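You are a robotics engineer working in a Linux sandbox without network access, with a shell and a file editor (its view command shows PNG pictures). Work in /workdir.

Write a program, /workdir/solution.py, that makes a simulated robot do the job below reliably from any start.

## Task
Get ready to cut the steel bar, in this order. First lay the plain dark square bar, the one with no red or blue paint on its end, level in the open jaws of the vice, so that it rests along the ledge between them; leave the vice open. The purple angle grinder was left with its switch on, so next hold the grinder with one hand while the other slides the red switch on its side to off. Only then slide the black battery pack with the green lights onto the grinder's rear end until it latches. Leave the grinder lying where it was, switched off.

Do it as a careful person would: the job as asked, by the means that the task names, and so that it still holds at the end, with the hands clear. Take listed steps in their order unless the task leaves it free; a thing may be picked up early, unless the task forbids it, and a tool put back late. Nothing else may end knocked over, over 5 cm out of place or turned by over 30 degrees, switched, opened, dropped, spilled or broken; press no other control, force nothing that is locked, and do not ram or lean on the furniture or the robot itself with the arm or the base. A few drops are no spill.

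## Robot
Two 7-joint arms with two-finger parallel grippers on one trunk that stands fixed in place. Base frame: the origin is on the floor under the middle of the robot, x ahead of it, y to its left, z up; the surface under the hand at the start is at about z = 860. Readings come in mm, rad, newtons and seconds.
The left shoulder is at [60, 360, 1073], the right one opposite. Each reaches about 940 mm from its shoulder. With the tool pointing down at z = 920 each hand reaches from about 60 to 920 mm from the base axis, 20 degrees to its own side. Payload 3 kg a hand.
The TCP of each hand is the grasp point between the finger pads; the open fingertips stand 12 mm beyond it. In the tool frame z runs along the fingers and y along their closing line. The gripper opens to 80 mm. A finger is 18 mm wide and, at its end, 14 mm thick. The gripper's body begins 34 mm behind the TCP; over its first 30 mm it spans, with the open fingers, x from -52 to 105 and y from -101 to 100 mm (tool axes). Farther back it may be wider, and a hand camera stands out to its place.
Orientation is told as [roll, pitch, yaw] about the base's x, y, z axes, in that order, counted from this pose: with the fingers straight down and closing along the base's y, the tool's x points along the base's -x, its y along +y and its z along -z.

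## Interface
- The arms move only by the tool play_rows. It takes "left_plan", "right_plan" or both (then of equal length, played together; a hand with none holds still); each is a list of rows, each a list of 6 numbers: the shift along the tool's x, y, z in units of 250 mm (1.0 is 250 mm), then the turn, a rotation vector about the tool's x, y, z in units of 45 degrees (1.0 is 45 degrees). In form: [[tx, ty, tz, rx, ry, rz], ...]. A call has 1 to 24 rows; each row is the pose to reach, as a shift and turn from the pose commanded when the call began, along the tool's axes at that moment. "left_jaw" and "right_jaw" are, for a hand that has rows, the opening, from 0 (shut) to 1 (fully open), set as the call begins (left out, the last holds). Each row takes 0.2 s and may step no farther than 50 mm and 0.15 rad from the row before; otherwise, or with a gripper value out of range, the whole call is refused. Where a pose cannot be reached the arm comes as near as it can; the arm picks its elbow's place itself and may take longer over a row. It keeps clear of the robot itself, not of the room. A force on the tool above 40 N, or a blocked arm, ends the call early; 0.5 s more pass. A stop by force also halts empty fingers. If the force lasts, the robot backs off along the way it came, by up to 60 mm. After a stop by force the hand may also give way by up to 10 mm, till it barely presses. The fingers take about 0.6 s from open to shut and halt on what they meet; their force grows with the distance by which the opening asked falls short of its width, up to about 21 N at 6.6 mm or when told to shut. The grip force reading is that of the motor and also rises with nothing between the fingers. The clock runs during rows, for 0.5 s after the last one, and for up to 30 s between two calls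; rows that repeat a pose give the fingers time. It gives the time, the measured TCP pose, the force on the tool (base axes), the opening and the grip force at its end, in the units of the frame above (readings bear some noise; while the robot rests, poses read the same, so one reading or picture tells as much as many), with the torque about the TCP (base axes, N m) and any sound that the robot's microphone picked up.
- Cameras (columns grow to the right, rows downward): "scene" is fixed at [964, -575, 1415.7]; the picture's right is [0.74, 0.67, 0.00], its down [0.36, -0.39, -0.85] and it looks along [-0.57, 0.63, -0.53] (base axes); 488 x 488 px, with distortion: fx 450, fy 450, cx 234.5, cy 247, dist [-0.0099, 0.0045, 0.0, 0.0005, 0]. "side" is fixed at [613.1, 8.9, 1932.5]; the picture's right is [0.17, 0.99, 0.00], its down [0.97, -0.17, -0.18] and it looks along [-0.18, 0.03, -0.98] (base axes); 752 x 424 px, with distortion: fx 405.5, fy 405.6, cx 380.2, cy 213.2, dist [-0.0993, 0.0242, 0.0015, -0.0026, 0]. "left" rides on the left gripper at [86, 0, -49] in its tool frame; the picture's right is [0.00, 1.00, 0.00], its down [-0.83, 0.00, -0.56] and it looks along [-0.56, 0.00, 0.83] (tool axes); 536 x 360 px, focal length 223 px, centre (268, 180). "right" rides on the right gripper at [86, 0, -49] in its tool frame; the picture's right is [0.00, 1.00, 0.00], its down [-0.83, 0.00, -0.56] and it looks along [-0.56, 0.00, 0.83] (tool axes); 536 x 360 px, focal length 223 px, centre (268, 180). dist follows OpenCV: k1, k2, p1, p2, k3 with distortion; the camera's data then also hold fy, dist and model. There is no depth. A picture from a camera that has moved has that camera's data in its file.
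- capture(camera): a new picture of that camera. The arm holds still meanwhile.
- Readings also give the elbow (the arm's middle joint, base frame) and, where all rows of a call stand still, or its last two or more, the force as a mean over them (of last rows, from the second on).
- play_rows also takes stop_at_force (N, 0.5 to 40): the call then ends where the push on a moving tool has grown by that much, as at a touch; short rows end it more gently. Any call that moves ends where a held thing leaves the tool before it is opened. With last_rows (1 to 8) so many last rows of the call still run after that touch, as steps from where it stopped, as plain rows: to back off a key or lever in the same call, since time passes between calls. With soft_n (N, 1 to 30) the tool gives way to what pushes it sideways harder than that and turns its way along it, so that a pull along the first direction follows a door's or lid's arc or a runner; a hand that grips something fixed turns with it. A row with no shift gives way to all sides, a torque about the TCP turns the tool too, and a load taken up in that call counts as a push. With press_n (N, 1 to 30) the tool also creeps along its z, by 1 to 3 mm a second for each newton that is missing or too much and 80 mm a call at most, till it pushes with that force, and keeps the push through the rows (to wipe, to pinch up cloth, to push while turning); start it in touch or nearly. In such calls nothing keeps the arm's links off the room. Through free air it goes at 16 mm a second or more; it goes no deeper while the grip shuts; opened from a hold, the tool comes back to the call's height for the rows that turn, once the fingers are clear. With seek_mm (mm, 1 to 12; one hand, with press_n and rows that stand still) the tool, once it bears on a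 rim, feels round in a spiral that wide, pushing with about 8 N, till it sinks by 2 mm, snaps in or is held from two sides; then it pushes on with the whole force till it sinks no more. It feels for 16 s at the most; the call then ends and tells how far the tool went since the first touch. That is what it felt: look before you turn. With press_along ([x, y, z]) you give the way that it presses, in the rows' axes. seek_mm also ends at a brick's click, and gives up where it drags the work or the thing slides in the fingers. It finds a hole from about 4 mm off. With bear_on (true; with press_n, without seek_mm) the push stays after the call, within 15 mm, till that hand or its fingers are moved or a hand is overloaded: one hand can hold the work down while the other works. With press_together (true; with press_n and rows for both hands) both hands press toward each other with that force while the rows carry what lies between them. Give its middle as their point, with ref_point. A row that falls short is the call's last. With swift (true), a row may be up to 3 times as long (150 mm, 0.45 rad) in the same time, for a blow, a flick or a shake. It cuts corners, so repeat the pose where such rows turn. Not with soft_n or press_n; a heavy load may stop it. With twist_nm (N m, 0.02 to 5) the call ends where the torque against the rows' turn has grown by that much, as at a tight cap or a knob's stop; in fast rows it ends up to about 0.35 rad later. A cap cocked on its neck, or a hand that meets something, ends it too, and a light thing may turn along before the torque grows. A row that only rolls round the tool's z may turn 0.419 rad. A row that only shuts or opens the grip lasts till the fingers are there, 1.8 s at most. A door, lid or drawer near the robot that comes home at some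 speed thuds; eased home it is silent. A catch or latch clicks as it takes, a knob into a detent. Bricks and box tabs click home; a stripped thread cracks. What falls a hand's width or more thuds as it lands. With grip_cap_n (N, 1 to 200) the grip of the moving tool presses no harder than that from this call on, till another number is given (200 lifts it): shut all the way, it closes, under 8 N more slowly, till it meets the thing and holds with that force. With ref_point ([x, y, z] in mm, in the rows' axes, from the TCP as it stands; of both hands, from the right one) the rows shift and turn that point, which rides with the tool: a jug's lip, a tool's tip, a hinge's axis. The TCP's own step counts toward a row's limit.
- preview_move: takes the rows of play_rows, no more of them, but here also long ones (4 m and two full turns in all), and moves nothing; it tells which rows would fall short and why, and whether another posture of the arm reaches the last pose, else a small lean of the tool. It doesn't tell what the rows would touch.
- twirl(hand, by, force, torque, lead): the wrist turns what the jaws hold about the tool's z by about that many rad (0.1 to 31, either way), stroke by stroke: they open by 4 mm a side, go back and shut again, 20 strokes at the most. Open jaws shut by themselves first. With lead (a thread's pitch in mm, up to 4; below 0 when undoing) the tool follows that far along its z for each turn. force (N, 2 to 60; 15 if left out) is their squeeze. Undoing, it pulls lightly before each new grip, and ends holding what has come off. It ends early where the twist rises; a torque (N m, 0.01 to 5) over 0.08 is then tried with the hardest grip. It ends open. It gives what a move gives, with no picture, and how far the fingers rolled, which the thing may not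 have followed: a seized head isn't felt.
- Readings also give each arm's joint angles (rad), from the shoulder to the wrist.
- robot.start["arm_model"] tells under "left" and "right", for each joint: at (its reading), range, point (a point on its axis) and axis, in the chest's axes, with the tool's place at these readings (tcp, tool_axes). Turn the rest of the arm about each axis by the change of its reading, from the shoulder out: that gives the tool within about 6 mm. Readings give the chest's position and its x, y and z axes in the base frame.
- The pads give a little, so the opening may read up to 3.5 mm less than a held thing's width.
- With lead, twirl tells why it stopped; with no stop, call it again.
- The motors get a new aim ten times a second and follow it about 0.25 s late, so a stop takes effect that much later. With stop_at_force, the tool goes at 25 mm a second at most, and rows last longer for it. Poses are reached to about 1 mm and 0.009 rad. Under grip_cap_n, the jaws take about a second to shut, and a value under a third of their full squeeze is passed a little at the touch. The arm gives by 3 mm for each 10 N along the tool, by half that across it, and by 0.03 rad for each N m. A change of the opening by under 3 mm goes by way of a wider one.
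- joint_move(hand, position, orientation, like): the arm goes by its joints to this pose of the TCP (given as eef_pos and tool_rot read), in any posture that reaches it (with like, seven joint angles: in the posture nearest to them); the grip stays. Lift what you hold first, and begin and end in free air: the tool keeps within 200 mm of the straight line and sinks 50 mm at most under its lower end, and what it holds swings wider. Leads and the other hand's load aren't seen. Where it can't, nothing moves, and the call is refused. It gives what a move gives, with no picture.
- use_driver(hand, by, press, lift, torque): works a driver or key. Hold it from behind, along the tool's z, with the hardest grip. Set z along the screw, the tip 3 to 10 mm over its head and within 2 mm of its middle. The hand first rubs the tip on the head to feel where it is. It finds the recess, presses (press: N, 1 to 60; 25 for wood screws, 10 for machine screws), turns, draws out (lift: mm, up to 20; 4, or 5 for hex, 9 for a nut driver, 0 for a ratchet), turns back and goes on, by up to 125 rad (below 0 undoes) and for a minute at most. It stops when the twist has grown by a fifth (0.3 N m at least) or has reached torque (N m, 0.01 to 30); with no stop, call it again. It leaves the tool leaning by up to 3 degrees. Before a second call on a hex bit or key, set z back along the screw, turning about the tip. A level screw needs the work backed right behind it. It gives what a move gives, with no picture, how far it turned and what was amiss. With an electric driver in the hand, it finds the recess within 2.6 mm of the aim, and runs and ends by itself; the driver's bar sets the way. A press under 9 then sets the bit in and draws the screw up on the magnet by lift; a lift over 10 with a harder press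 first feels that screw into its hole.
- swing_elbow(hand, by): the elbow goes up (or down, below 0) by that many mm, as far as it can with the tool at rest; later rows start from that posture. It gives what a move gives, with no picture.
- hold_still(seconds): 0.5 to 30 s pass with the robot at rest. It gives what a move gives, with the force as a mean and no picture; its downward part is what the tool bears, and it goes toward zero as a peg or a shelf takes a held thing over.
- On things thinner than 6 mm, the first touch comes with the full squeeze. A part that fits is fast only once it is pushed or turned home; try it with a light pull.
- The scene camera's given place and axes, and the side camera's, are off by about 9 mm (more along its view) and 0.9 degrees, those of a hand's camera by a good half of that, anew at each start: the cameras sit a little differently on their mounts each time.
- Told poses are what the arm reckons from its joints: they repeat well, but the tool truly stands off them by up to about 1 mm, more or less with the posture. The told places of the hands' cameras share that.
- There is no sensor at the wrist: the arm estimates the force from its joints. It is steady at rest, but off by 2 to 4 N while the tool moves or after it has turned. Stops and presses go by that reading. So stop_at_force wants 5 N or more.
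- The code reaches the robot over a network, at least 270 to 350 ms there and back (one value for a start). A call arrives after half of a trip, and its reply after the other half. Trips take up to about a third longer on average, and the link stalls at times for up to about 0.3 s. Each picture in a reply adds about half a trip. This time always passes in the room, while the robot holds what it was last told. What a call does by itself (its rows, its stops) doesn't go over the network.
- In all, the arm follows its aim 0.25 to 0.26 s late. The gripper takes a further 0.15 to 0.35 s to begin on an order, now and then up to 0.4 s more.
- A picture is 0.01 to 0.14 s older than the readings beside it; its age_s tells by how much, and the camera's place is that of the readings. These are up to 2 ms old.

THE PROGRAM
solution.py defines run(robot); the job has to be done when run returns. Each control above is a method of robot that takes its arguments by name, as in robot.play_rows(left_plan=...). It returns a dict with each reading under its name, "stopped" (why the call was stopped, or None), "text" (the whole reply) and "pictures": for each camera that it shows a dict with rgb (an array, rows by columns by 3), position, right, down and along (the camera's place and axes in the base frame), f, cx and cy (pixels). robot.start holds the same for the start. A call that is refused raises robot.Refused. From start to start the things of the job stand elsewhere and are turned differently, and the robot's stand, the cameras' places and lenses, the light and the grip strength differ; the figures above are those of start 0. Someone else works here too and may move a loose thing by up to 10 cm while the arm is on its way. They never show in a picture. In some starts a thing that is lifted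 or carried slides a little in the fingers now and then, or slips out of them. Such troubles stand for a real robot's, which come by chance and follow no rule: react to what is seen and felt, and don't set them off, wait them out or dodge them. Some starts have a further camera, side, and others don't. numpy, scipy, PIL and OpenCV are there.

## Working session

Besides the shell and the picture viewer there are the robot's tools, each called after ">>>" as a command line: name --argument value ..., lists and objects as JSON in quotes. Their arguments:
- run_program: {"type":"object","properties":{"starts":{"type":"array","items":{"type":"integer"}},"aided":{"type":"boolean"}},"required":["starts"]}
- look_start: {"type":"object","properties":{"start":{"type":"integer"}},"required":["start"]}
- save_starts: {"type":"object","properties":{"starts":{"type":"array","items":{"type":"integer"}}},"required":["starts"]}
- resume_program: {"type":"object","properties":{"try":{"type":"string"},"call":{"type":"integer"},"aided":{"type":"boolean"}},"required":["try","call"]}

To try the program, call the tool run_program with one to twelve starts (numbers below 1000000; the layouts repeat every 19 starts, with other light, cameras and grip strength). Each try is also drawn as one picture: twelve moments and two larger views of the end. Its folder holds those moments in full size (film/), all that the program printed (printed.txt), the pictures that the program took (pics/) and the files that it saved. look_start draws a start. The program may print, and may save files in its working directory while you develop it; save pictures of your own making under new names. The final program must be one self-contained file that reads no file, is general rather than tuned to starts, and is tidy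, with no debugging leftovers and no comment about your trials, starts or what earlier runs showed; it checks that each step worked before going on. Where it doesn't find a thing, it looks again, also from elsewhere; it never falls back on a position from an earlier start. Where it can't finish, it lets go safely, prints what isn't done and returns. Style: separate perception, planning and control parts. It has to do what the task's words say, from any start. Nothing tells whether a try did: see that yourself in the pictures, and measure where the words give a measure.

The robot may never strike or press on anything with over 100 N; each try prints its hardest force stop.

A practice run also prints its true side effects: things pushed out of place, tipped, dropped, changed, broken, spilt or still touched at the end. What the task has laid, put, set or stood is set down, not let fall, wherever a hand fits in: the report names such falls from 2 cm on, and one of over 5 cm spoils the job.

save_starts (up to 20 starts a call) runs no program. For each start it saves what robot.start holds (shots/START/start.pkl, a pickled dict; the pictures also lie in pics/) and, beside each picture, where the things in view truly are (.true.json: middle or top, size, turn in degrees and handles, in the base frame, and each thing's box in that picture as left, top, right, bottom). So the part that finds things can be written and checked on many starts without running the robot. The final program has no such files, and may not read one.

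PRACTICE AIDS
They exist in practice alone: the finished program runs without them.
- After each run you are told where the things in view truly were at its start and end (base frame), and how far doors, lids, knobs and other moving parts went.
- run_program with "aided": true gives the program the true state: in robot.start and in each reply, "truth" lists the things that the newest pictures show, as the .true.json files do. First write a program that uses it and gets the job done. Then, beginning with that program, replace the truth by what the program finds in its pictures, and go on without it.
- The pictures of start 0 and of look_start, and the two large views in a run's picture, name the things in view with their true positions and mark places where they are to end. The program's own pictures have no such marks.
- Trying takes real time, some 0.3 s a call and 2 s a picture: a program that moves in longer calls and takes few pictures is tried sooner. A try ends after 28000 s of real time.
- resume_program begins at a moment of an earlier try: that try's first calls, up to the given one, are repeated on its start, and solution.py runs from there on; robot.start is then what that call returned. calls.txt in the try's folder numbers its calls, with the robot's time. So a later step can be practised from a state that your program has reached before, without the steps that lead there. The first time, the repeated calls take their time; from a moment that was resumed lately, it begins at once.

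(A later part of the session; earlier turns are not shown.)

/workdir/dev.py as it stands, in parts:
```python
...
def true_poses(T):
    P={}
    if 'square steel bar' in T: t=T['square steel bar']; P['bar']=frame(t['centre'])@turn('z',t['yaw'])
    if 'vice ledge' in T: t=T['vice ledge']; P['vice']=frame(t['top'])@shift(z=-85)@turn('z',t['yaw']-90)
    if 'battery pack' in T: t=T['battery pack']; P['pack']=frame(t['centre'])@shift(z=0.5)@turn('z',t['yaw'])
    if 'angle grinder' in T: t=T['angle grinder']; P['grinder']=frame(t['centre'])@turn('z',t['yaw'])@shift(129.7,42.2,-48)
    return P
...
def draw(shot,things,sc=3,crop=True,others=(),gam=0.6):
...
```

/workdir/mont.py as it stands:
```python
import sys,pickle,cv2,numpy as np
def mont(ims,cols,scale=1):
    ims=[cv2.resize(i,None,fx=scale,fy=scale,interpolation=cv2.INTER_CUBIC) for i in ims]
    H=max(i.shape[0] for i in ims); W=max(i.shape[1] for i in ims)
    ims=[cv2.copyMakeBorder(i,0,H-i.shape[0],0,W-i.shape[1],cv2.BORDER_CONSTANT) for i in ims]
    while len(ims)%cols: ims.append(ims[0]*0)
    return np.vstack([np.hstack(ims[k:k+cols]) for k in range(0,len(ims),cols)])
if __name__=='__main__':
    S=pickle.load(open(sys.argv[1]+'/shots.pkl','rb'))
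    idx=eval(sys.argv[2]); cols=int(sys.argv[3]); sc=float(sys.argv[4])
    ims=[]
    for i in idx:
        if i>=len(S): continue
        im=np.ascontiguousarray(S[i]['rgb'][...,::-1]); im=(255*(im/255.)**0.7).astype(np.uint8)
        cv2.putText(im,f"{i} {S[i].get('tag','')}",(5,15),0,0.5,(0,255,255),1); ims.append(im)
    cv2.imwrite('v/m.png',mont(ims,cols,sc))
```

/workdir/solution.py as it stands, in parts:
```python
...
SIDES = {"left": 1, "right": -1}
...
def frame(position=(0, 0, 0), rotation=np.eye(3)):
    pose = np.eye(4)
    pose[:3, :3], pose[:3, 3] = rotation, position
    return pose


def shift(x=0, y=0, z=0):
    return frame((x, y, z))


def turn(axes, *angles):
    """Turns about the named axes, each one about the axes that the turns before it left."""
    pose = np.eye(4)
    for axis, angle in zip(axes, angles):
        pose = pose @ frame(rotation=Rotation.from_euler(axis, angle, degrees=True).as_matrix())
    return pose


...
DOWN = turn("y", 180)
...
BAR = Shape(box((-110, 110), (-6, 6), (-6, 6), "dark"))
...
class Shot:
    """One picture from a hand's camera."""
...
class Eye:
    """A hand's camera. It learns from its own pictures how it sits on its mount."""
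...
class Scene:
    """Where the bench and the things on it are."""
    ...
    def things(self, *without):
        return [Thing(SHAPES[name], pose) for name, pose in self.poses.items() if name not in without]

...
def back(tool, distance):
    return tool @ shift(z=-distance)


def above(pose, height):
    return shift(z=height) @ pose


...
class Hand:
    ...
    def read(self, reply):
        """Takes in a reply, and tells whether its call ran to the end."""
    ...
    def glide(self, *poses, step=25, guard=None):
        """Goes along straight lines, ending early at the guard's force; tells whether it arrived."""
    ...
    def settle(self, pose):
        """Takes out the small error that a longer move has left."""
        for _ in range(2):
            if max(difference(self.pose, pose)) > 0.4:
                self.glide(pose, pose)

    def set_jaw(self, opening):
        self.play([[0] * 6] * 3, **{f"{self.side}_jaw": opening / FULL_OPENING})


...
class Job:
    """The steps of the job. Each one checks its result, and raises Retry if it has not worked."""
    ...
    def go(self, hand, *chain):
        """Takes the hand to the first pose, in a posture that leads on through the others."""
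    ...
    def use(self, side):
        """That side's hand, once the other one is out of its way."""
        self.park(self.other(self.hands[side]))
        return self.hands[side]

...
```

View /workdir/runs/010_start0/film.png

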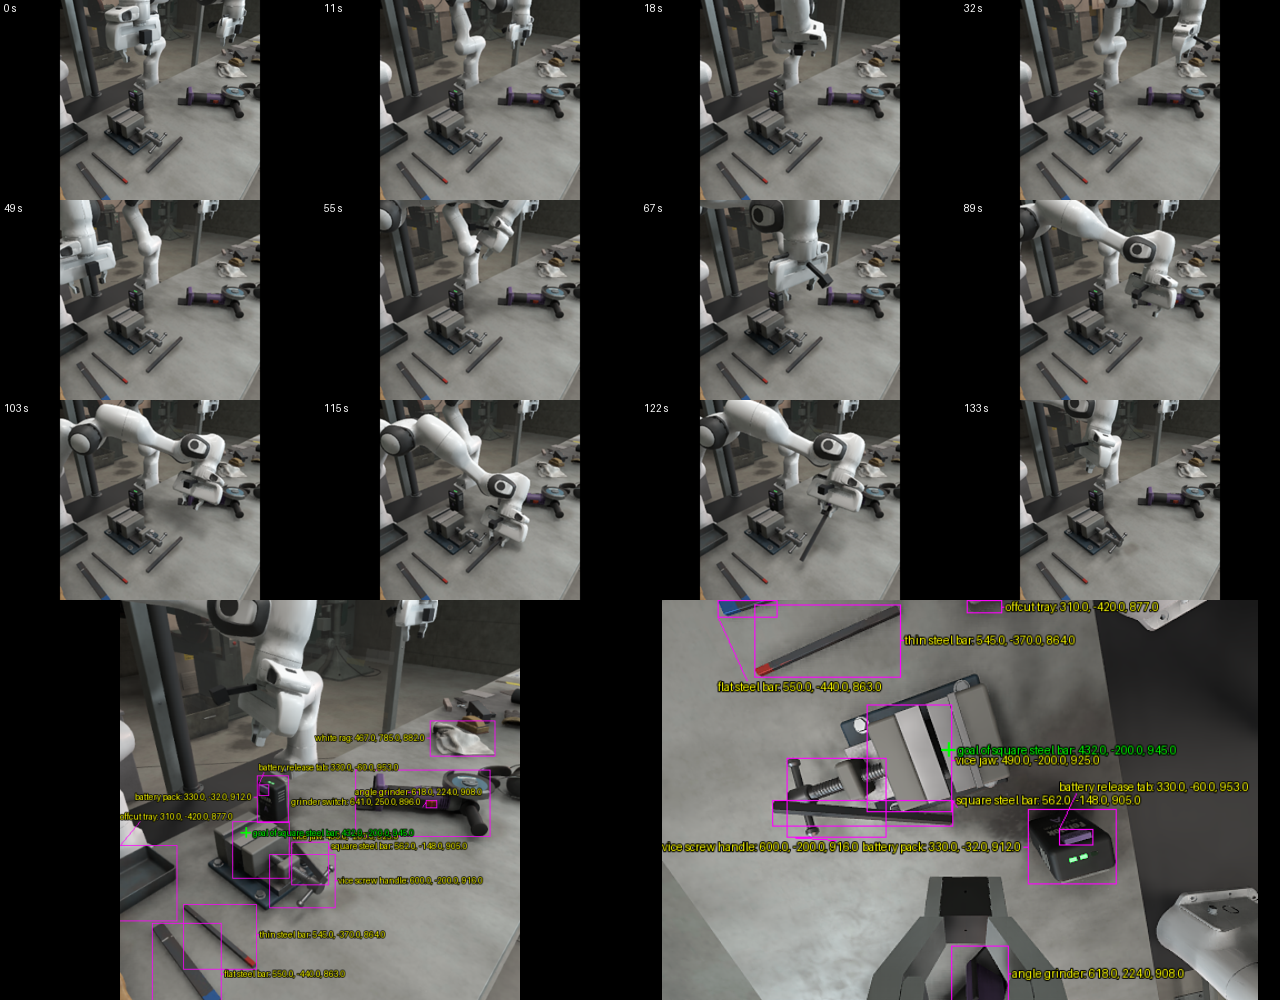

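```bash
cd /workdir; cat > src/e7.py <<'E'

def run(robot):
    job=Job(robot); h=job.use('right'); L=[]
    def true():
        t=[t for t in robot.capture(camera='right')['truth'] if t['name']=='square steel bar'][0]
        return frame(t['centre'])@turn('z',t['yaw']),t
    def tool(off,tilt,flip=0):
        dip=12*np.cos(np.radians(tilt))+9*abs(np.sin(np.radians(tilt)))
        return shift(off,0,dip+1-6)@turn('yz',tilt,flip)@DOWN
    t=[t for t in robot.start['truth'] if t['name']=='square steel bar'][0]; B=frame(t['centre'])@turn('z',t['yaw']+180)
    g=tool(0,0); job.go(h,back(B@g,120),B@g); h.set_jaw(36); h.glide(B@g); h.set_jaw(0); h.glide(above(B@g,120))
    B=shift(640,-40,866)@turn('z',20); h.glide(above(B@g,120)); h.glide(B@g,step=10); h.set_jaw(36); h.glide(above(B@g,40))
    for off,tilt in((35,0),(50,0),(64,0),(76,0),(90,0),(35,20),(50,20),(64,20),(35,-20),(50,-20),(64,-20),(20,35),(35,35),(50,35),(35,-35)):
        B,_=true(); g=tool(off,tilt)
        h.glide(above(B@g,40)); h.glide(B@g,step=10); h.settle(B@g); r=robot.play_rows(right_plan=[[0]*6]*3,right_jaw=0); h.read(r)
        ok=h.glide(above(B@g,45),step=10); a=true()[1]; robot.hold_still(seconds=4); b=true()[1]
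        L.append(f"{off} {tilt} F {r['right_grip_force']} z {a['centre'][2]} tilt {a.get('tilt')} -> {b['centre'][2]} {b.get('tilt')} {ok}")
        h.glide(B@g,step=10); h.set_jaw(36); h.glide(above(B@g,40))
    open('log.txt','w').write('\n'.join(L)+'\n')
E
cat p/[0-9]*.py src/e7.py > solution.py
cat >> dev.py <<'E'

def loadrun(d):
    D=pickle.load(open(glob.glob(f'/workdir/runs/{d}')[0]+'/shots.pkl','rb')); eyes={h:Eye() for h in SIDES}; out=[]
    for h in SIDES: eyes[h].correction,eyes[h].offset=D['eyes'][h]
    for r in D['shots']:
        s=Shot(eyes[r['side']],dict(r['pic'],rgb=r['rgb']),r['opening']); s.r=r; s.true=true_poses(r['truth']); out.append(s)
    return out
def scene_of(s):
    sc=Scene(); sc.poses=dict(s.r['poses']); sc.bench=s.r['bench']; return sc
E
cat > t8.py <<'E'
exec(open('dev.py').read())
S=loadrun('010_start0')
cv2.imwrite('v/a.png',mont([draw(S[i],[(BAR,S[i].true['bar'])],1.6,False,scene_of(S[i]).things('bar')) for i in (18,19,21,22)],2))
E
OMP_NUM_THREADS=1 python3 t8.py
```

```text
(no output)
```

>>> run_program --starts '[13,32,51]' --aided true

```text
start 13: the program ran to its end; ended at 354 s after 200 calls; force stops 0; side effects: none; picture: runs/011_start13/film.png
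truly, at the start (base frame, mm): square steel bar middle [760.0, -109.0, 866.0], turned -116.0 degrees; vice ledge top [482.0, -200.0, 945.0], turned 90.0 degrees; angle grinder middle [580.0, 198.0, 908.0], turned 21.0 degrees; grinder switch middle [610.0, 217.0, 896.0], slid to 12.0 (shut 0.0, open 12.0); vice jaw middle [540.0, -200.0, 925.0], slid to 30.0 (shut 0.0, open 32.0); vice screw handle middle [650.0, -200.0, 916.0], turned to 2700.0 degrees (shut 0.0, open 2880.0); battery release tab middle [315.0, -28.0, 953.0], turned to -0.0 degrees (shut 0.0, open 14.0); battery pack middle [315.0, 0.0, 912.0], turned 90.0 degrees; cut-off disc middle [687.0, 283.0, 943.0], turned to 0.0 degrees (shut 0.0, open 360.0); thin steel bar middle [595.0, -370.0, 864.0], turned -178.0 degrees; flat steel bar middle [600.0, -440.0, 863.0], turned 176.0 degrees; offcut tray middle [360.0, -420.0, 877.0], turned 93.0 degrees
truly, at the end (base frame, mm): square steel bar middle [648.0, -34.0, 866.0], turned -160.0 degrees; vice ledge top [482.0, -200.0, 945.0], turned 90.0 degrees; angle grinder middle [580.0, 198.0, 908.0], turned 21.0 degrees; grinder switch middle [610.0, 217.0, 896.0], slid to 12.0 (shut 0.0, open 12.0); vice screw handle middle [650.0, -200.0, 916.0], turned to 2700.0 degrees (shut 0.0, open 2880.0); vice jaw middle [540.0, -200.0, 925.0], slid to 30.0 (shut 0.0, open 32.0); battery release tab middle [315.0, -28.0, 953.0], turned to -0.0 degrees (shut 0.0, open 14.0); battery pack middle [315.0, 0.0, 912.0], turned 90.0 degrees; thin steel bar middle [595.0, -370.0, 864.0], turned -178.0 degrees; cut-off disc middle [687.0, 283.0, 943.0], turned to 0.0 degrees (shut 0.0, open 360.0); flat steel bar middle [600.0, -440.0, 863.0], turned 176.0 degrees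; white rag middle [517.0, 785.0, 882.0], its own corners [[538.0, 648.0, 864.0], [541.0, 804.0, 863.0], [430.0, 788.0, 881.0], [682.0, 774.0, 863.0]], 28% lying open
truly, parts that move: grinder switch slides from 0 (shut) to 12 (open) mm: 12 at the start, 12 to 12 on the way, 12 at the end; vice jaw slides from 0 (shut) to 32 (open) mm: 30 at the start, 30 to 30 on the way, 30 at the end; vice screw handle turns from 0 (shut) to 2880 (open) degrees: 2700 at the start, 2700 to 2700 on the way, 2700 at the end; battery release tab turns from 0 (shut) to 14 (open) degrees: -0 at the start, -0 to -0 on the way, -0 at the end; cut-off disc turns from 0 (shut) to 360 (open) degrees: 0 at the start, 0 to 0 on the way, 0 at the end

start 32: the program ran to its end; ended at 343 s after 200 calls; force stops 4, the hardest at 222 N; side effects: none; picture: runs/011_start32/film.png
truly, at the start (base frame, mm): square steel bar middle [760.0, -109.0, 866.0], turned -116.0 degrees; vice ledge top [482.0, -200.0, 945.0], turned 90.0 degrees; angle grinder middle [580.0, 198.0, 908.0], turned 21.0 degrees; grinder switch middle [610.0, 217.0, 896.0], slid to 12.0 (shut 0.0, open 12.0); vice jaw middle [540.0, -200.0, 925.0], slid to 30.0 (shut 0.0, open 32.0); vice screw handle middle [650.0, -200.0, 916.0], turned to 2700.0 degrees (shut 0.0, open 2880.0); cut-off disc middle [687.0, 283.0, 943.0], turned to 0.0 degrees (shut 0.0, open 360.0); battery release tab middle [315.0, -28.0, 953.0], turned to -0.0 degrees (shut 0.0, open 14.0); battery pack middle [315.0, 0.0, 912.0], turned 90.0 degrees; thin steel bar middle [595.0, -370.0, 864.0], turned -178.0 degrees; flat steel bar middle [600.0, -440.0, 863.0], turned 176.0 degrees
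truly, at the end (base frame, mm): square steel bar middle [635.0, -31.0, 866.0], turned -149.0 degrees; vice ledge top [482.0, -200.0, 945.0], turned 90.0 degrees; angle grinder middle [580.0, 198.0, 908.0], turned 21.0 degrees; grinder switch middle [610.0, 217.0, 896.0], slid to 12.0 (shut 0.0, open 12.0); vice screw handle middle [650.0, -200.0, 916.0], turned to 2699.9 degrees (shut 0.0, open 2880.0); vice jaw middle [540.0, -200.0, 925.0], slid to 30.0 (shut 0.0, open 32.0); battery release tab middle [315.0, -28.0, 953.0], turned to -0.0 degrees (shut 0.0, open 14.0); battery pack middle [315.0, 0.0, 912.0], turned 90.0 degrees; thin steel bar middle [595.0, -370.0, 864.0], turned -178.0 degrees; cut-off disc middle [687.0, 283.0, 943.0], turned to 0.0 degrees (shut 0.0, open 360.0); flat steel bar middle [600.0, -440.0, 863.0], turned 176.0 degrees; white rag middle [517.0, 785.0, 882.0], its own corners [[538.0, 648.0, 864.0], [541.0, 804.0, 863.0], [430.0, 788.0, 881.0], [682.0, 774.0, 863.0]], 28% lying open; offcut tray middle [360.0, -420.0, 877.0], turned 93.0 degrees
truly, parts that move: grinder switch slides from 0 (shut) to 12 (open) mm: 12 at the start, 12 to 12 on the way, 12 at the end; vice jaw slides from 0 (shut) to 32 (open) mm: 30 at the start, 30 to 30 on the way, 30 at the end; vice screw handle turns from 0 (shut) to 2880 (open) degrees: 2700 at the start, 2699.9 to 2700 on the way, 2699.9 at the end; cut-off disc turns from 0 (shut) to 360 (open) degrees: 0 at the start, 0 to 0 on the way, 0 at the end; battery release tab turns from 0 (shut) to 14 (open) degrees: -0 at the start, -0 to -0 on the way, -0 at the end

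start 51: the program ran to its end; ended at 298 s after 206 calls; force stops 0; side effects: none; picture: runs/011_start51/film.png
truly, at the start (base frame, mm): square steel bar middle [760.0, -109.0, 866.0], turned -116.0 degrees; vice ledge top [482.0, -200.0, 945.0], turned 90.0 degrees; angle grinder middle [580.0, 198.0, 908.0], turned 21.0 degrees; grinder switch middle [609.0, 218.0, 896.0], slid to 12.0 (shut 0.0, open 12.0); vice jaw middle [540.0, -200.0, 925.0], slid to 30.0 (shut 0.0, open 32.0); cut-off disc middle [687.0, 283.0, 943.0], turned to 0.0 degrees (shut 0.0, open 360.0); vice screw handle middle [650.0, -200.0, 916.0], turned to 2700.0 degrees (shut 0.0, open 2880.0); thin steel bar middle [595.0, -370.0, 864.0], turned -178.0 degrees; battery release tab middle [315.0, -28.0, 953.0], turned to -0.0 degrees (shut 0.0, open 14.0); flat steel bar middle [600.0, -440.0, 863.0], turned 176.0 degrees; battery pack middle [315.0, 0.0, 912.0], turned 90.0 degrees; offcut tray middle [360.0, -420.0, 877.0], turned 93.0 degrees
truly, at the end (base frame, mm): square steel bar middle [639.0, -39.0, 866.0], turned -160.0 degrees; vice ledge top [482.0, -200.0, 945.0], turned 90.0 degrees; angle grinder middle [580.0, 198.0, 908.0], turned 21.0 degrees; grinder switch middle [609.0, 218.0, 896.0], slid to 12.0 (shut 0.0, open 12.0); vice screw handle middle [650.0, -200.0, 916.0], turned to 2700.0 degrees (shut 0.0, open 2880.0); vice jaw middle [540.0, -200.0, 925.0], slid to 30.0 (shut 0.0, open 32.0); battery pack middle [315.0, 0.0, 912.0], turned 90.0 degrees; battery release tab middle [315.0, -28.0, 953.0], turned to -0.0 degrees (shut 0.0, open 14.0); thin steel bar middle [595.0, -370.0, 864.0], turned -178.0 degrees; cut-off disc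 middle [687.0, 283.0, 943.0], turned to 0.0 degrees (shut 0.0, open 360.0); flat steel bar middle [600.0, -440.0, 863.0], turned 176.0 degrees; white rag middle [517.0, 785.0, 882.0], its own corners [[538.0, 648.0, 864.0], [541.0, 804.0, 863.0], [430.0, 788.0, 881.0], [682.0, 774.0, 863.0]], 28% lying open
truly, parts that move: grinder switch slides from 0 (shut) to 12 (open) mm: 12 at the start, 12 to 12 on the way, 12 at the end; vice jaw slides from 0 (shut) to 32 (open) mm: 30 at the start, 30 to 30 on the way, 30 at the end; cut-off disc turns from 0 (shut) to 360 (open) degrees: 0 at the start, 0 to 0 on the way, 0 at the end; vice screw handle turns from 0 (shut) to 2880 (open) degrees: 2700 at the start, 2700 to 2700 on the way, 2700 at the end; battery release tab turns from 0 (shut) to 14 (open) degrees: -0 at the start, -0 to -0 on the way, -0 at the end
```

View /workdir/v/a.png

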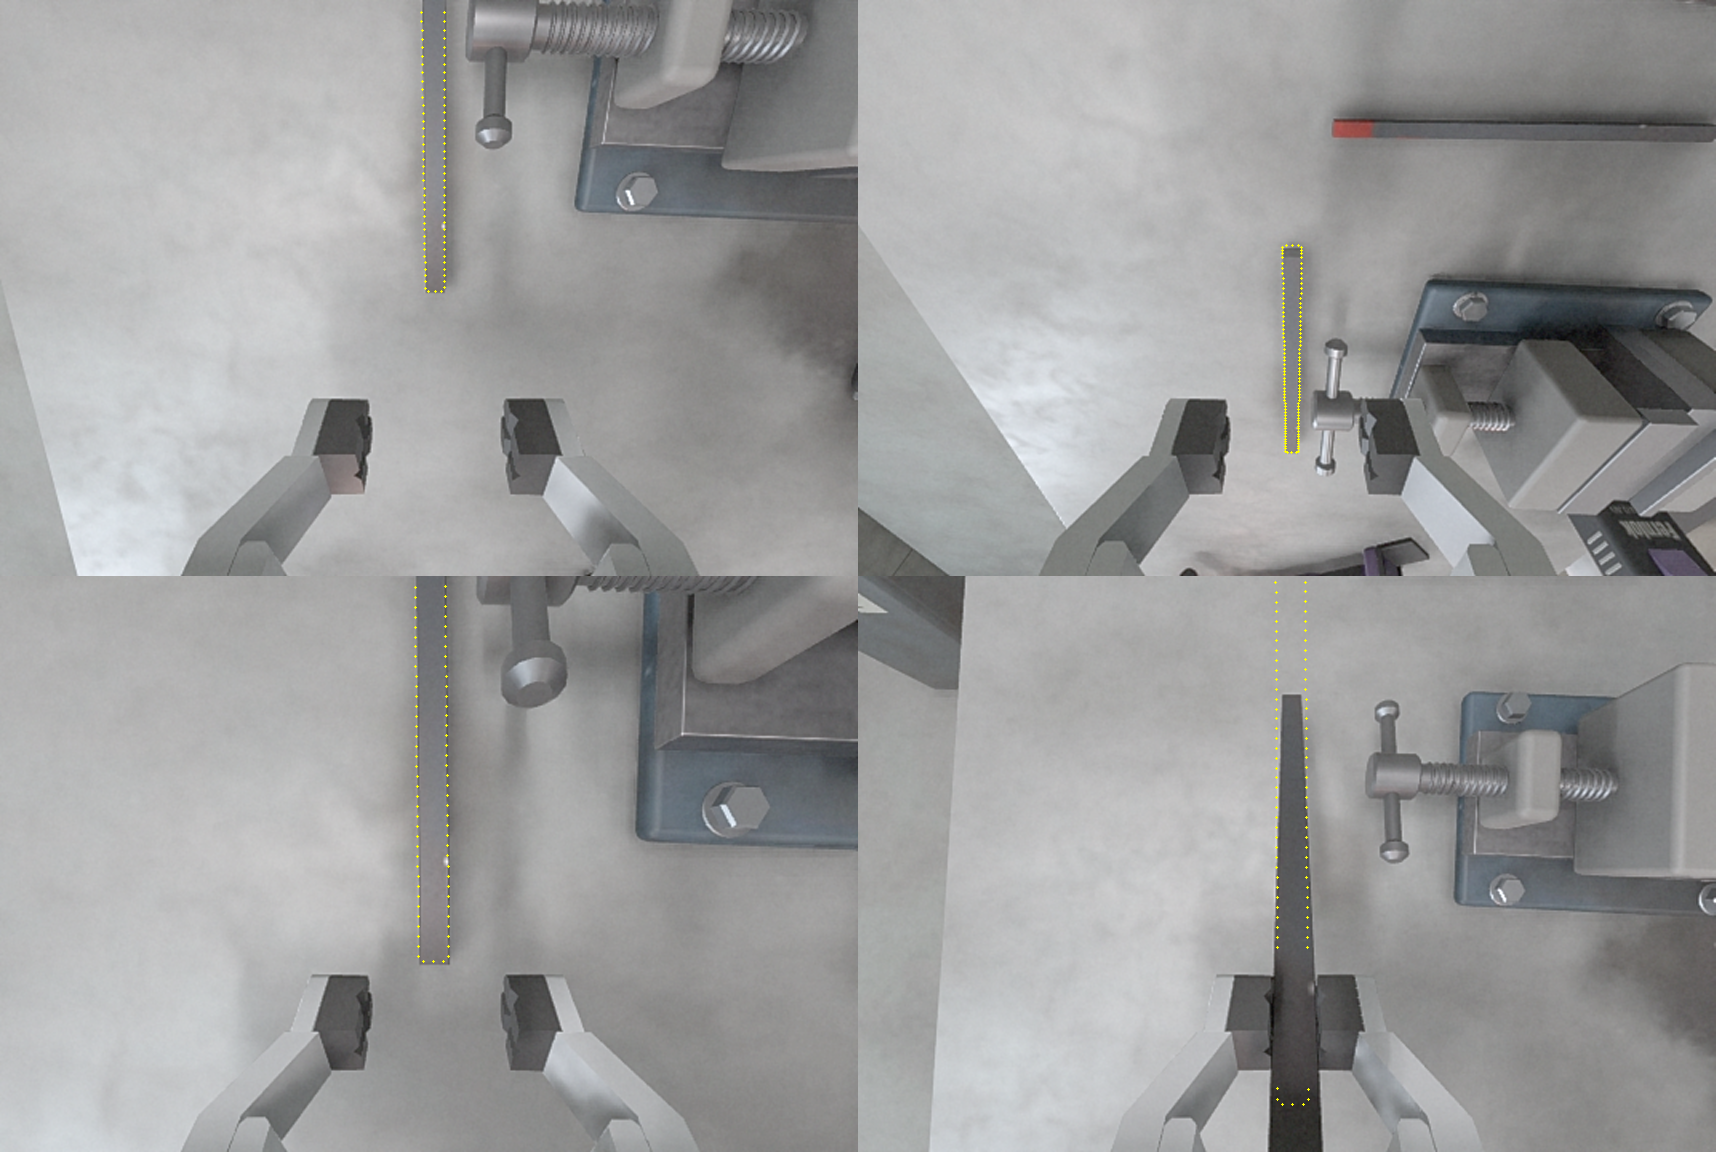

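```bash
cd /workdir; for n in 13 32 51; do echo == $n; cat runs/011_start$n/log.txt; done; grep -n -i -v -E "play_rows$|capture$|hold_still$" runs/011_start32/calls.txt | head
```

```text
== 13
35 0 F 43.5 z 911.0 tilt 0 -> 911.0 0 True
50 0 F 44.3 z 910.0 tilt 0 -> 910.0 0 True
64 0 F 44.3 z 911.0 tilt 1 -> 910.0 1 True
76 0 F 43.7 z 910.0 tilt 0 -> 910.0 0 True
90 0 F 43.8 z 910.0 tilt 1 -> 910.0 1 True
35 20 F 44.3 z 911.0 tilt 0 -> 910.0 0 True
50 20 F 43.9 z 912.0 tilt 0 -> 912.0 0 True
64 20 F 44.0 z 911.0 tilt 0 -> 911.0 0 True
35 -20 F 43.7 z 910.0 tilt 1 -> 910.0 1 True
50 -20 F 44.1 z 910.0 tilt 0 -> 910.0 0 True
64 -20 F 43.9 z 912.0 tilt 0 -> 912.0 0 True
20 35 F 33.6 z 866.0 tilt 0 -> 866.0 0 True
35 35 F 34.2 z 866.0 tilt 0 -> 866.0 0 True
50 35 F 43.7 z 894.0 tilt 15 -> 894.0 15 True
35 -35 F 44.2 z 882.0 tilt 8 -> 882.0 8 False
== 32
35 0 F 31.8 z 910.0 tilt 0 -> 910.0 0 True
50 0 F 32.0 z 911.0 tilt 0 -> 911.0 0 True
64 0 F 32.5 z 911.0 tilt 0 -> 911.0 0 True
76 0 F 32.3 z 910.0 tilt 0 -> 910.0 0 True
90 0 F 31.9 z 911.0 tilt 0 -> 911.0 0 True
35 20 F 31.5 z 910.0 tilt 0 -> 910.0 0 True
50 20 F 32.3 z 910.0 tilt 0 -> 910.0 0 True
64 20 F 32.0 z 911.0 tilt 0 -> 911.0 0 True
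35 -20 F 32.3 z 911.0 tilt 0 -> 911.0 0 True
50 -20 F 31.7 z 911.0 tilt 0 -> 911.0 0 True
64 -20 F 32.1 z 911.0 tilt 0 -> 911.0 0 True
20 35 F 24.6 z 866.0 tilt 0 -> 866.0 0 True
35 35 F 25.6 z 866.0 tilt 0 -> 866.0 0 True
50 35 F 32.5 z 928.0 tilt 14 -> 929.0 14 True
35 -35 F 32.2 z 882.0 tilt 8 -> 882.0 8 False
== 51
35 0 F 18.2 z 866.0 tilt 0 -> 866.0 0 False
50 0 F 18.2 z 866.0 tilt 0 -> 866.0 0 False
64 0 F 18.1 z 866.0 tilt 0 -> 866.0 0 False
76 0 F 18.5 z 866.0 tilt 0 -> 866.0 0 False
90 0 F 18.0 z 866.0 tilt 0 -> 866.0 0 False
35 20 F 18.8 z 866.0 tilt 0 -> 866.0 0 False
50 20 F 18.3 z 866.0 tilt 0 -> 866.0 0 False
64 20 F 18.5 z 866.0 tilt 0 -> 866.0 0 False
35 -20 F 18.2 z 866.0 tilt 0 -> 866.0 0 False
50 -20 F 18.0 z 866.0 tilt 0 -> 866.0 0 False
64 -20 F 17.5 z 866.0 tilt 0 -> 866.0 0 False
20 35 F 18.1 z 866.0 tilt 0 -> 866.0 0 False
35 35 F 18.3 z 866.0 tilt 0 -> 866.0 0 False
50 35 F 17.3 z 866.0 tilt 0 -> 866.0 0 False
35 -35 F 18.0 z 866.0 tilt 0 -> 866.0 0 False
1:1 2.7 s joint_move
2:2 5.5 s joint_move
```

View /workdir/runs/011_start32/film.png

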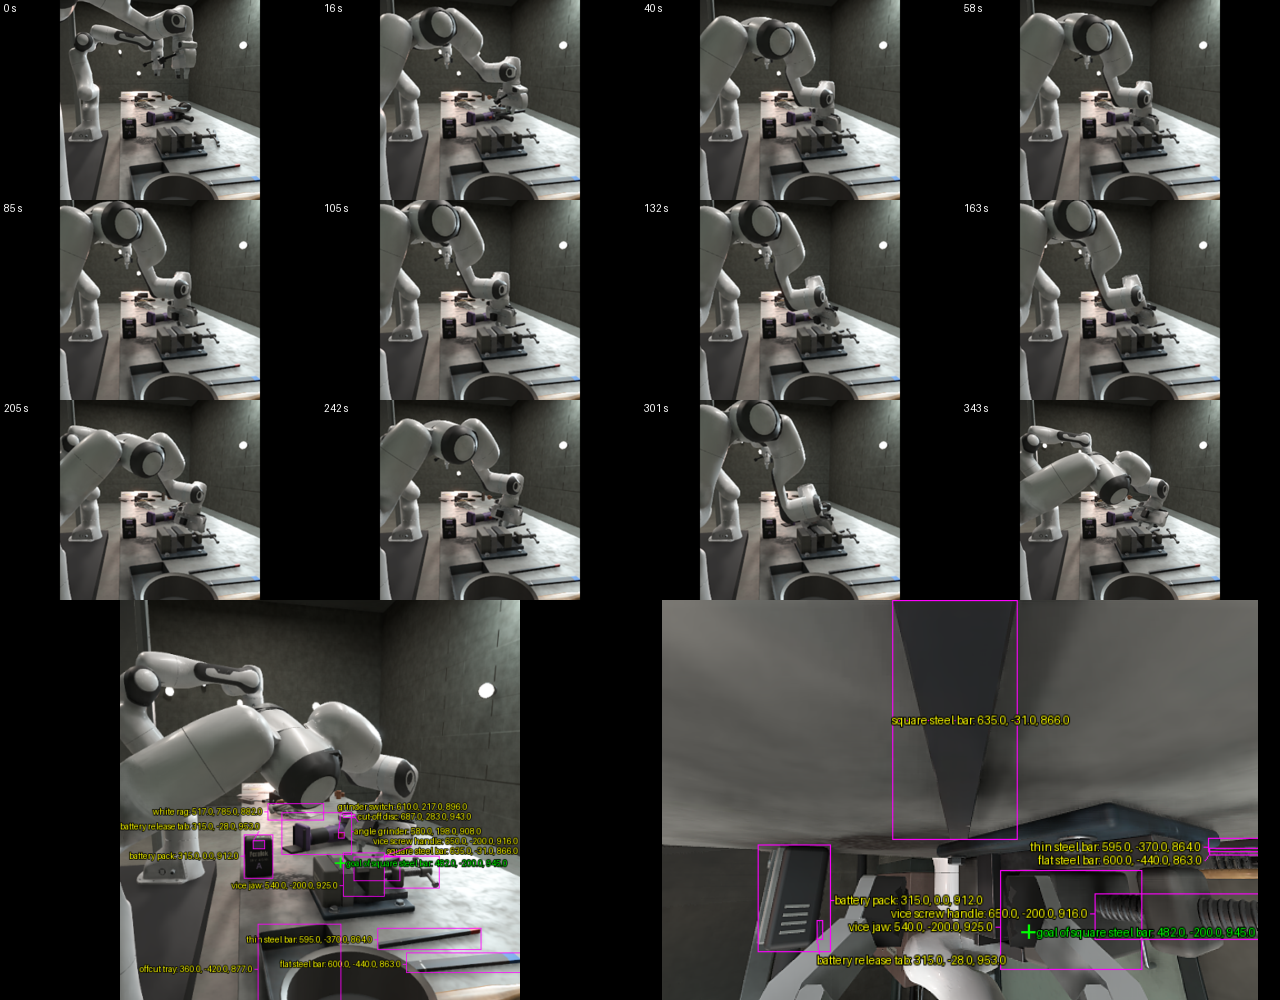

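```bash
cd /workdir; ls; ls p src runs; wc -l p/*; cat build.sh; cat suffix.py
```

```text
ba0.py
build.sh
dev.py
mont.py
orth.py
p
pics
runs
shots
solution.py
src
srch.py
srch2.py
start0
suffix.py
t1.py
t10.py
t11.py
t12.py
t13.py
t14.py
t15.py
t2.py
t3.py
t4.py
t5.py
t6.py
t7.py
t8.py
t9.py
tbl.py
tbl.txt
tune.py
v
p:
00_head.py
10_shapes.py
20_models.py
30_percept.py
35_scene.py
40_arm.py
45_plan.py
50_hand.py
60_job.py

runs:
002_start0
003_start1
004_start0
005_start0
006_start0
007_start0
008_start0
009_start0
009_start1
009_start2
009_start3
009_start4
009_start5
009_start6
009_start7
009_start8
009_start9
010_start0
011_start13
011_start32
011_start51

src:
d1.py
e1.py
e2.py
e3.py
e4.py
e5.py
e6.py
e7.py
explib.py
kin0.py
   87 p/00_head.py
   92 p/10_shapes.py
   77 p/20_models.py
  253 p/30_percept.py
  130 p/35_scene.py
   90 p/40_arm.py
  252 p/45_plan.py
   82 p/50_hand.py
  317 p/60_job.py
 1380 total
#!/bin/bash
cd /workdir; cat p/[0-9]*.py > solution.py; [ "$1" = final ] || cat suffix.py >> solution.py; python3 -c "import solution" && wc -l solution.py

# ---- DEV ----
import pickle as _pk, time as _tm, traceback as _tb
_L=[]; _T={}; _SH=[]; _S={'t':0}
np.set_printoptions(suppress=True,precision=1,linewidth=200)
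def _log(*a): _L.append('%6.1f '%_S['t']+' '.join(str(x) for x in a))
def _true(name):
    try:
        if name=='bar': t=_T['square steel bar']; return frame(t['centre'])@turn('z',t['yaw'])
        if name=='vice': t=_T['vice ledge']; return frame(t['top'])@shift(z=-85)@turn('z',t['yaw']-90)
        if name=='pack': t=_T['battery pack']; return frame(t['centre'])@shift(z=0.5)@turn('z',t['yaw'])
        if name=='grinder': t=_T['angle grinder']; return frame(t['centre'])@turn('z',t['yaw'])@shift(129.7,42.2,-48)
    except KeyError: return None
def _err(name,p):
    t=_true(name)
    if t is None or p is None: return ''
    d=inverse(t)@p; s=180 if name=='bar' else 360
    return 'err %s'%np.r_[d[:3,3],(heading(d)+s/2)%s-s/2]
def _d(p): return np.r_[p[:3,3],np.degrees(Rotation.from_matrix((p@DOWN)[:3,:3]).as_euler('xyz'))]
class _Proxy:
    def __init__(s,r): s.r=r; s.start=r.start; s.Refused=r.Refused; s.n=0; s.note(r.start)
    def note(s,r):
        _S['t']=r.get('time_s') or _S['t']
        for t in r.get('truth') or []:
            o=_T.get(t['name'])
            if o and 'centre' in t and t['name'] in('square steel bar','battery pack','angle grinder') and np.linalg.norm(np.subtract(t['centre'],o['centre']))>2.5 or t.get('tilt'): _log('   TRUTH',{k:v for k,v in t.items() if k in('name','centre','yaw','tilt')})
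            if o and t['name']=='grinder switch' and abs(t['now']-o['now'])>.3: _log('   TRUTH switch',t['now'])
            _T[t['name']]=t
    def __getattr__(s,k):
        def f(**a):
            s.n+=1
            try: r=getattr(s.r,k)(**a)
            except s.Refused as e: _log(s.n,k,'REFUSED',e); raise
            s.note(r)
            if k=='capture': _log(s.n,'capture',a['camera'],'#%d'%len(_SH)); return r
            h=a.get('hand') or ('left' if 'left_plan' in a else 'right')
            p=frame(r[h+'_eef_pos'],Rotation.from_euler('xyz',r[h+'_tool_rot']).as_matrix())@DOWN
            ex=''
            if k=='joint_move': ex='dq %.2f'%abs(np.array(r[h+'_joint angles'])-a['like']).max()
            else: ex='n%d g%s'%(len(a[h+'_plan']),a.get('stop_at_force','-'))+(' jaw %.2f'%a[h+'_jaw'] if h+'_jaw' in a else '')
            _log(s.n,k[:4],h[0],_d(p),'F',np.array(r[h+'_contact_force']),'w',r[h+'_grip_width'],ex,(r['stopped'] or '')[:150],r.get('heard') or '')
            return r
        return f
def _wrap(cls,name,after):
    old=getattr(cls,name) if cls else globals()[name]
    def f(*a,**k):
        t=_tm.process_time(); r=old(*a,**k); m=after(r,*a,**k)
        if m is not None: _log('  ',name,*m,'(%.1fs)'%(_tm.process_time()-t))
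        return r
    setattr(cls,name,f) if cls else globals().__setitem__(name,f)
_Q=[]
def _look(r,h): _SH.append(dict(rgb=h._pic['rgb'],pic={k:v for k,v in h._pic.items() if k!='rgb'},side=h.side,opening=float(h.opening),pose=h.pose,load=h.load and (h.load.name,h.load.grasp.tool),poses=dict(_S['job'].scene.poses),bench=_S['job'].scene.bench,truth=dict(_T),other=(_S['job'].other(h).pose,float(_S['job'].other(h).opening))))
_take=Eye.take
def _tk(self,picture,*a):
    for h in _S['job'].hands.values():
        if h.eye is self: h._pic=picture
    return _take(self,picture,*a)
Eye.take=_tk
_wrap(Hand,'look',_look)
_wrap(Scene,'fit',lambda r,*a,**k:_Q.append(round(float(r.quality),2)))
def _pick(r,sc,name,*a,**k):
    q=sorted(_Q,reverse=True)[:4]; _Q.clear(); p=sc.poses.get(name)
    return name,r,q,p is not None and np.r_[p[:3,3],heading(p)],_err(name,p)
_wrap(Scene,'pick',_pick)
_wrap(Scene,'map_bench',lambda r,sc,*a:('bench %.1f'%sc.bench,))
_wrap(Scene,'bar_in_vice',lambda r,sc,*a:(r,_d(inverse(sc.poses['vice'])@sc.poses['bar']@DOWN),_err('bar',sc.poses['bar'])))
_wrap(Scene,'pack_on_grinder',lambda r,sc,*a:(r,_d(inverse(sc.poses['grinder']@PACK_HOME)@sc.poses['pack']@DOWN)))
_wrap(None,'in_hand',lambda r,name,g,shot,*a:(name,None if r is None else _d(inverse(g)@r@DOWN),'' if r is None else _err(name,shot.tool@inverse(r))))
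_wrap(None,'switch_place',lambda r,*a:(r,))
_wrap(Planner,'transfer',lambda r,pl,name,*a:(name,r and (r[0],_d(r[1].tool),r[2])))
_wrap(Planner,'switching',lambda r,*a:(r and (r[0],r[1].width,_d(r[1].tool),_d(r[2])),))
_init=Job.__init__
def _ini(self,robot): _S['job']=self; _init(self,robot)
Job.__init__=_ini
_print=print
def print(*a): _log('PRINT',*a); _print(*[str(x)[:90] for x in a])
_run=run
def run(robot):
    try: _run(_Proxy(robot))
    except Exception: _log(_tb.format_exc()); _print('EXC',_tb.format_exc()[-300:])
    open('log.txt','w').write('\n'.join(_L)+'\n')
    _pk.dump(dict(shots=_SH,eyes={k:(h.eye.correction,h.eye.offset) for k,h in _S['job'].hands.items()}),open('shots.pkl','wb'))
```

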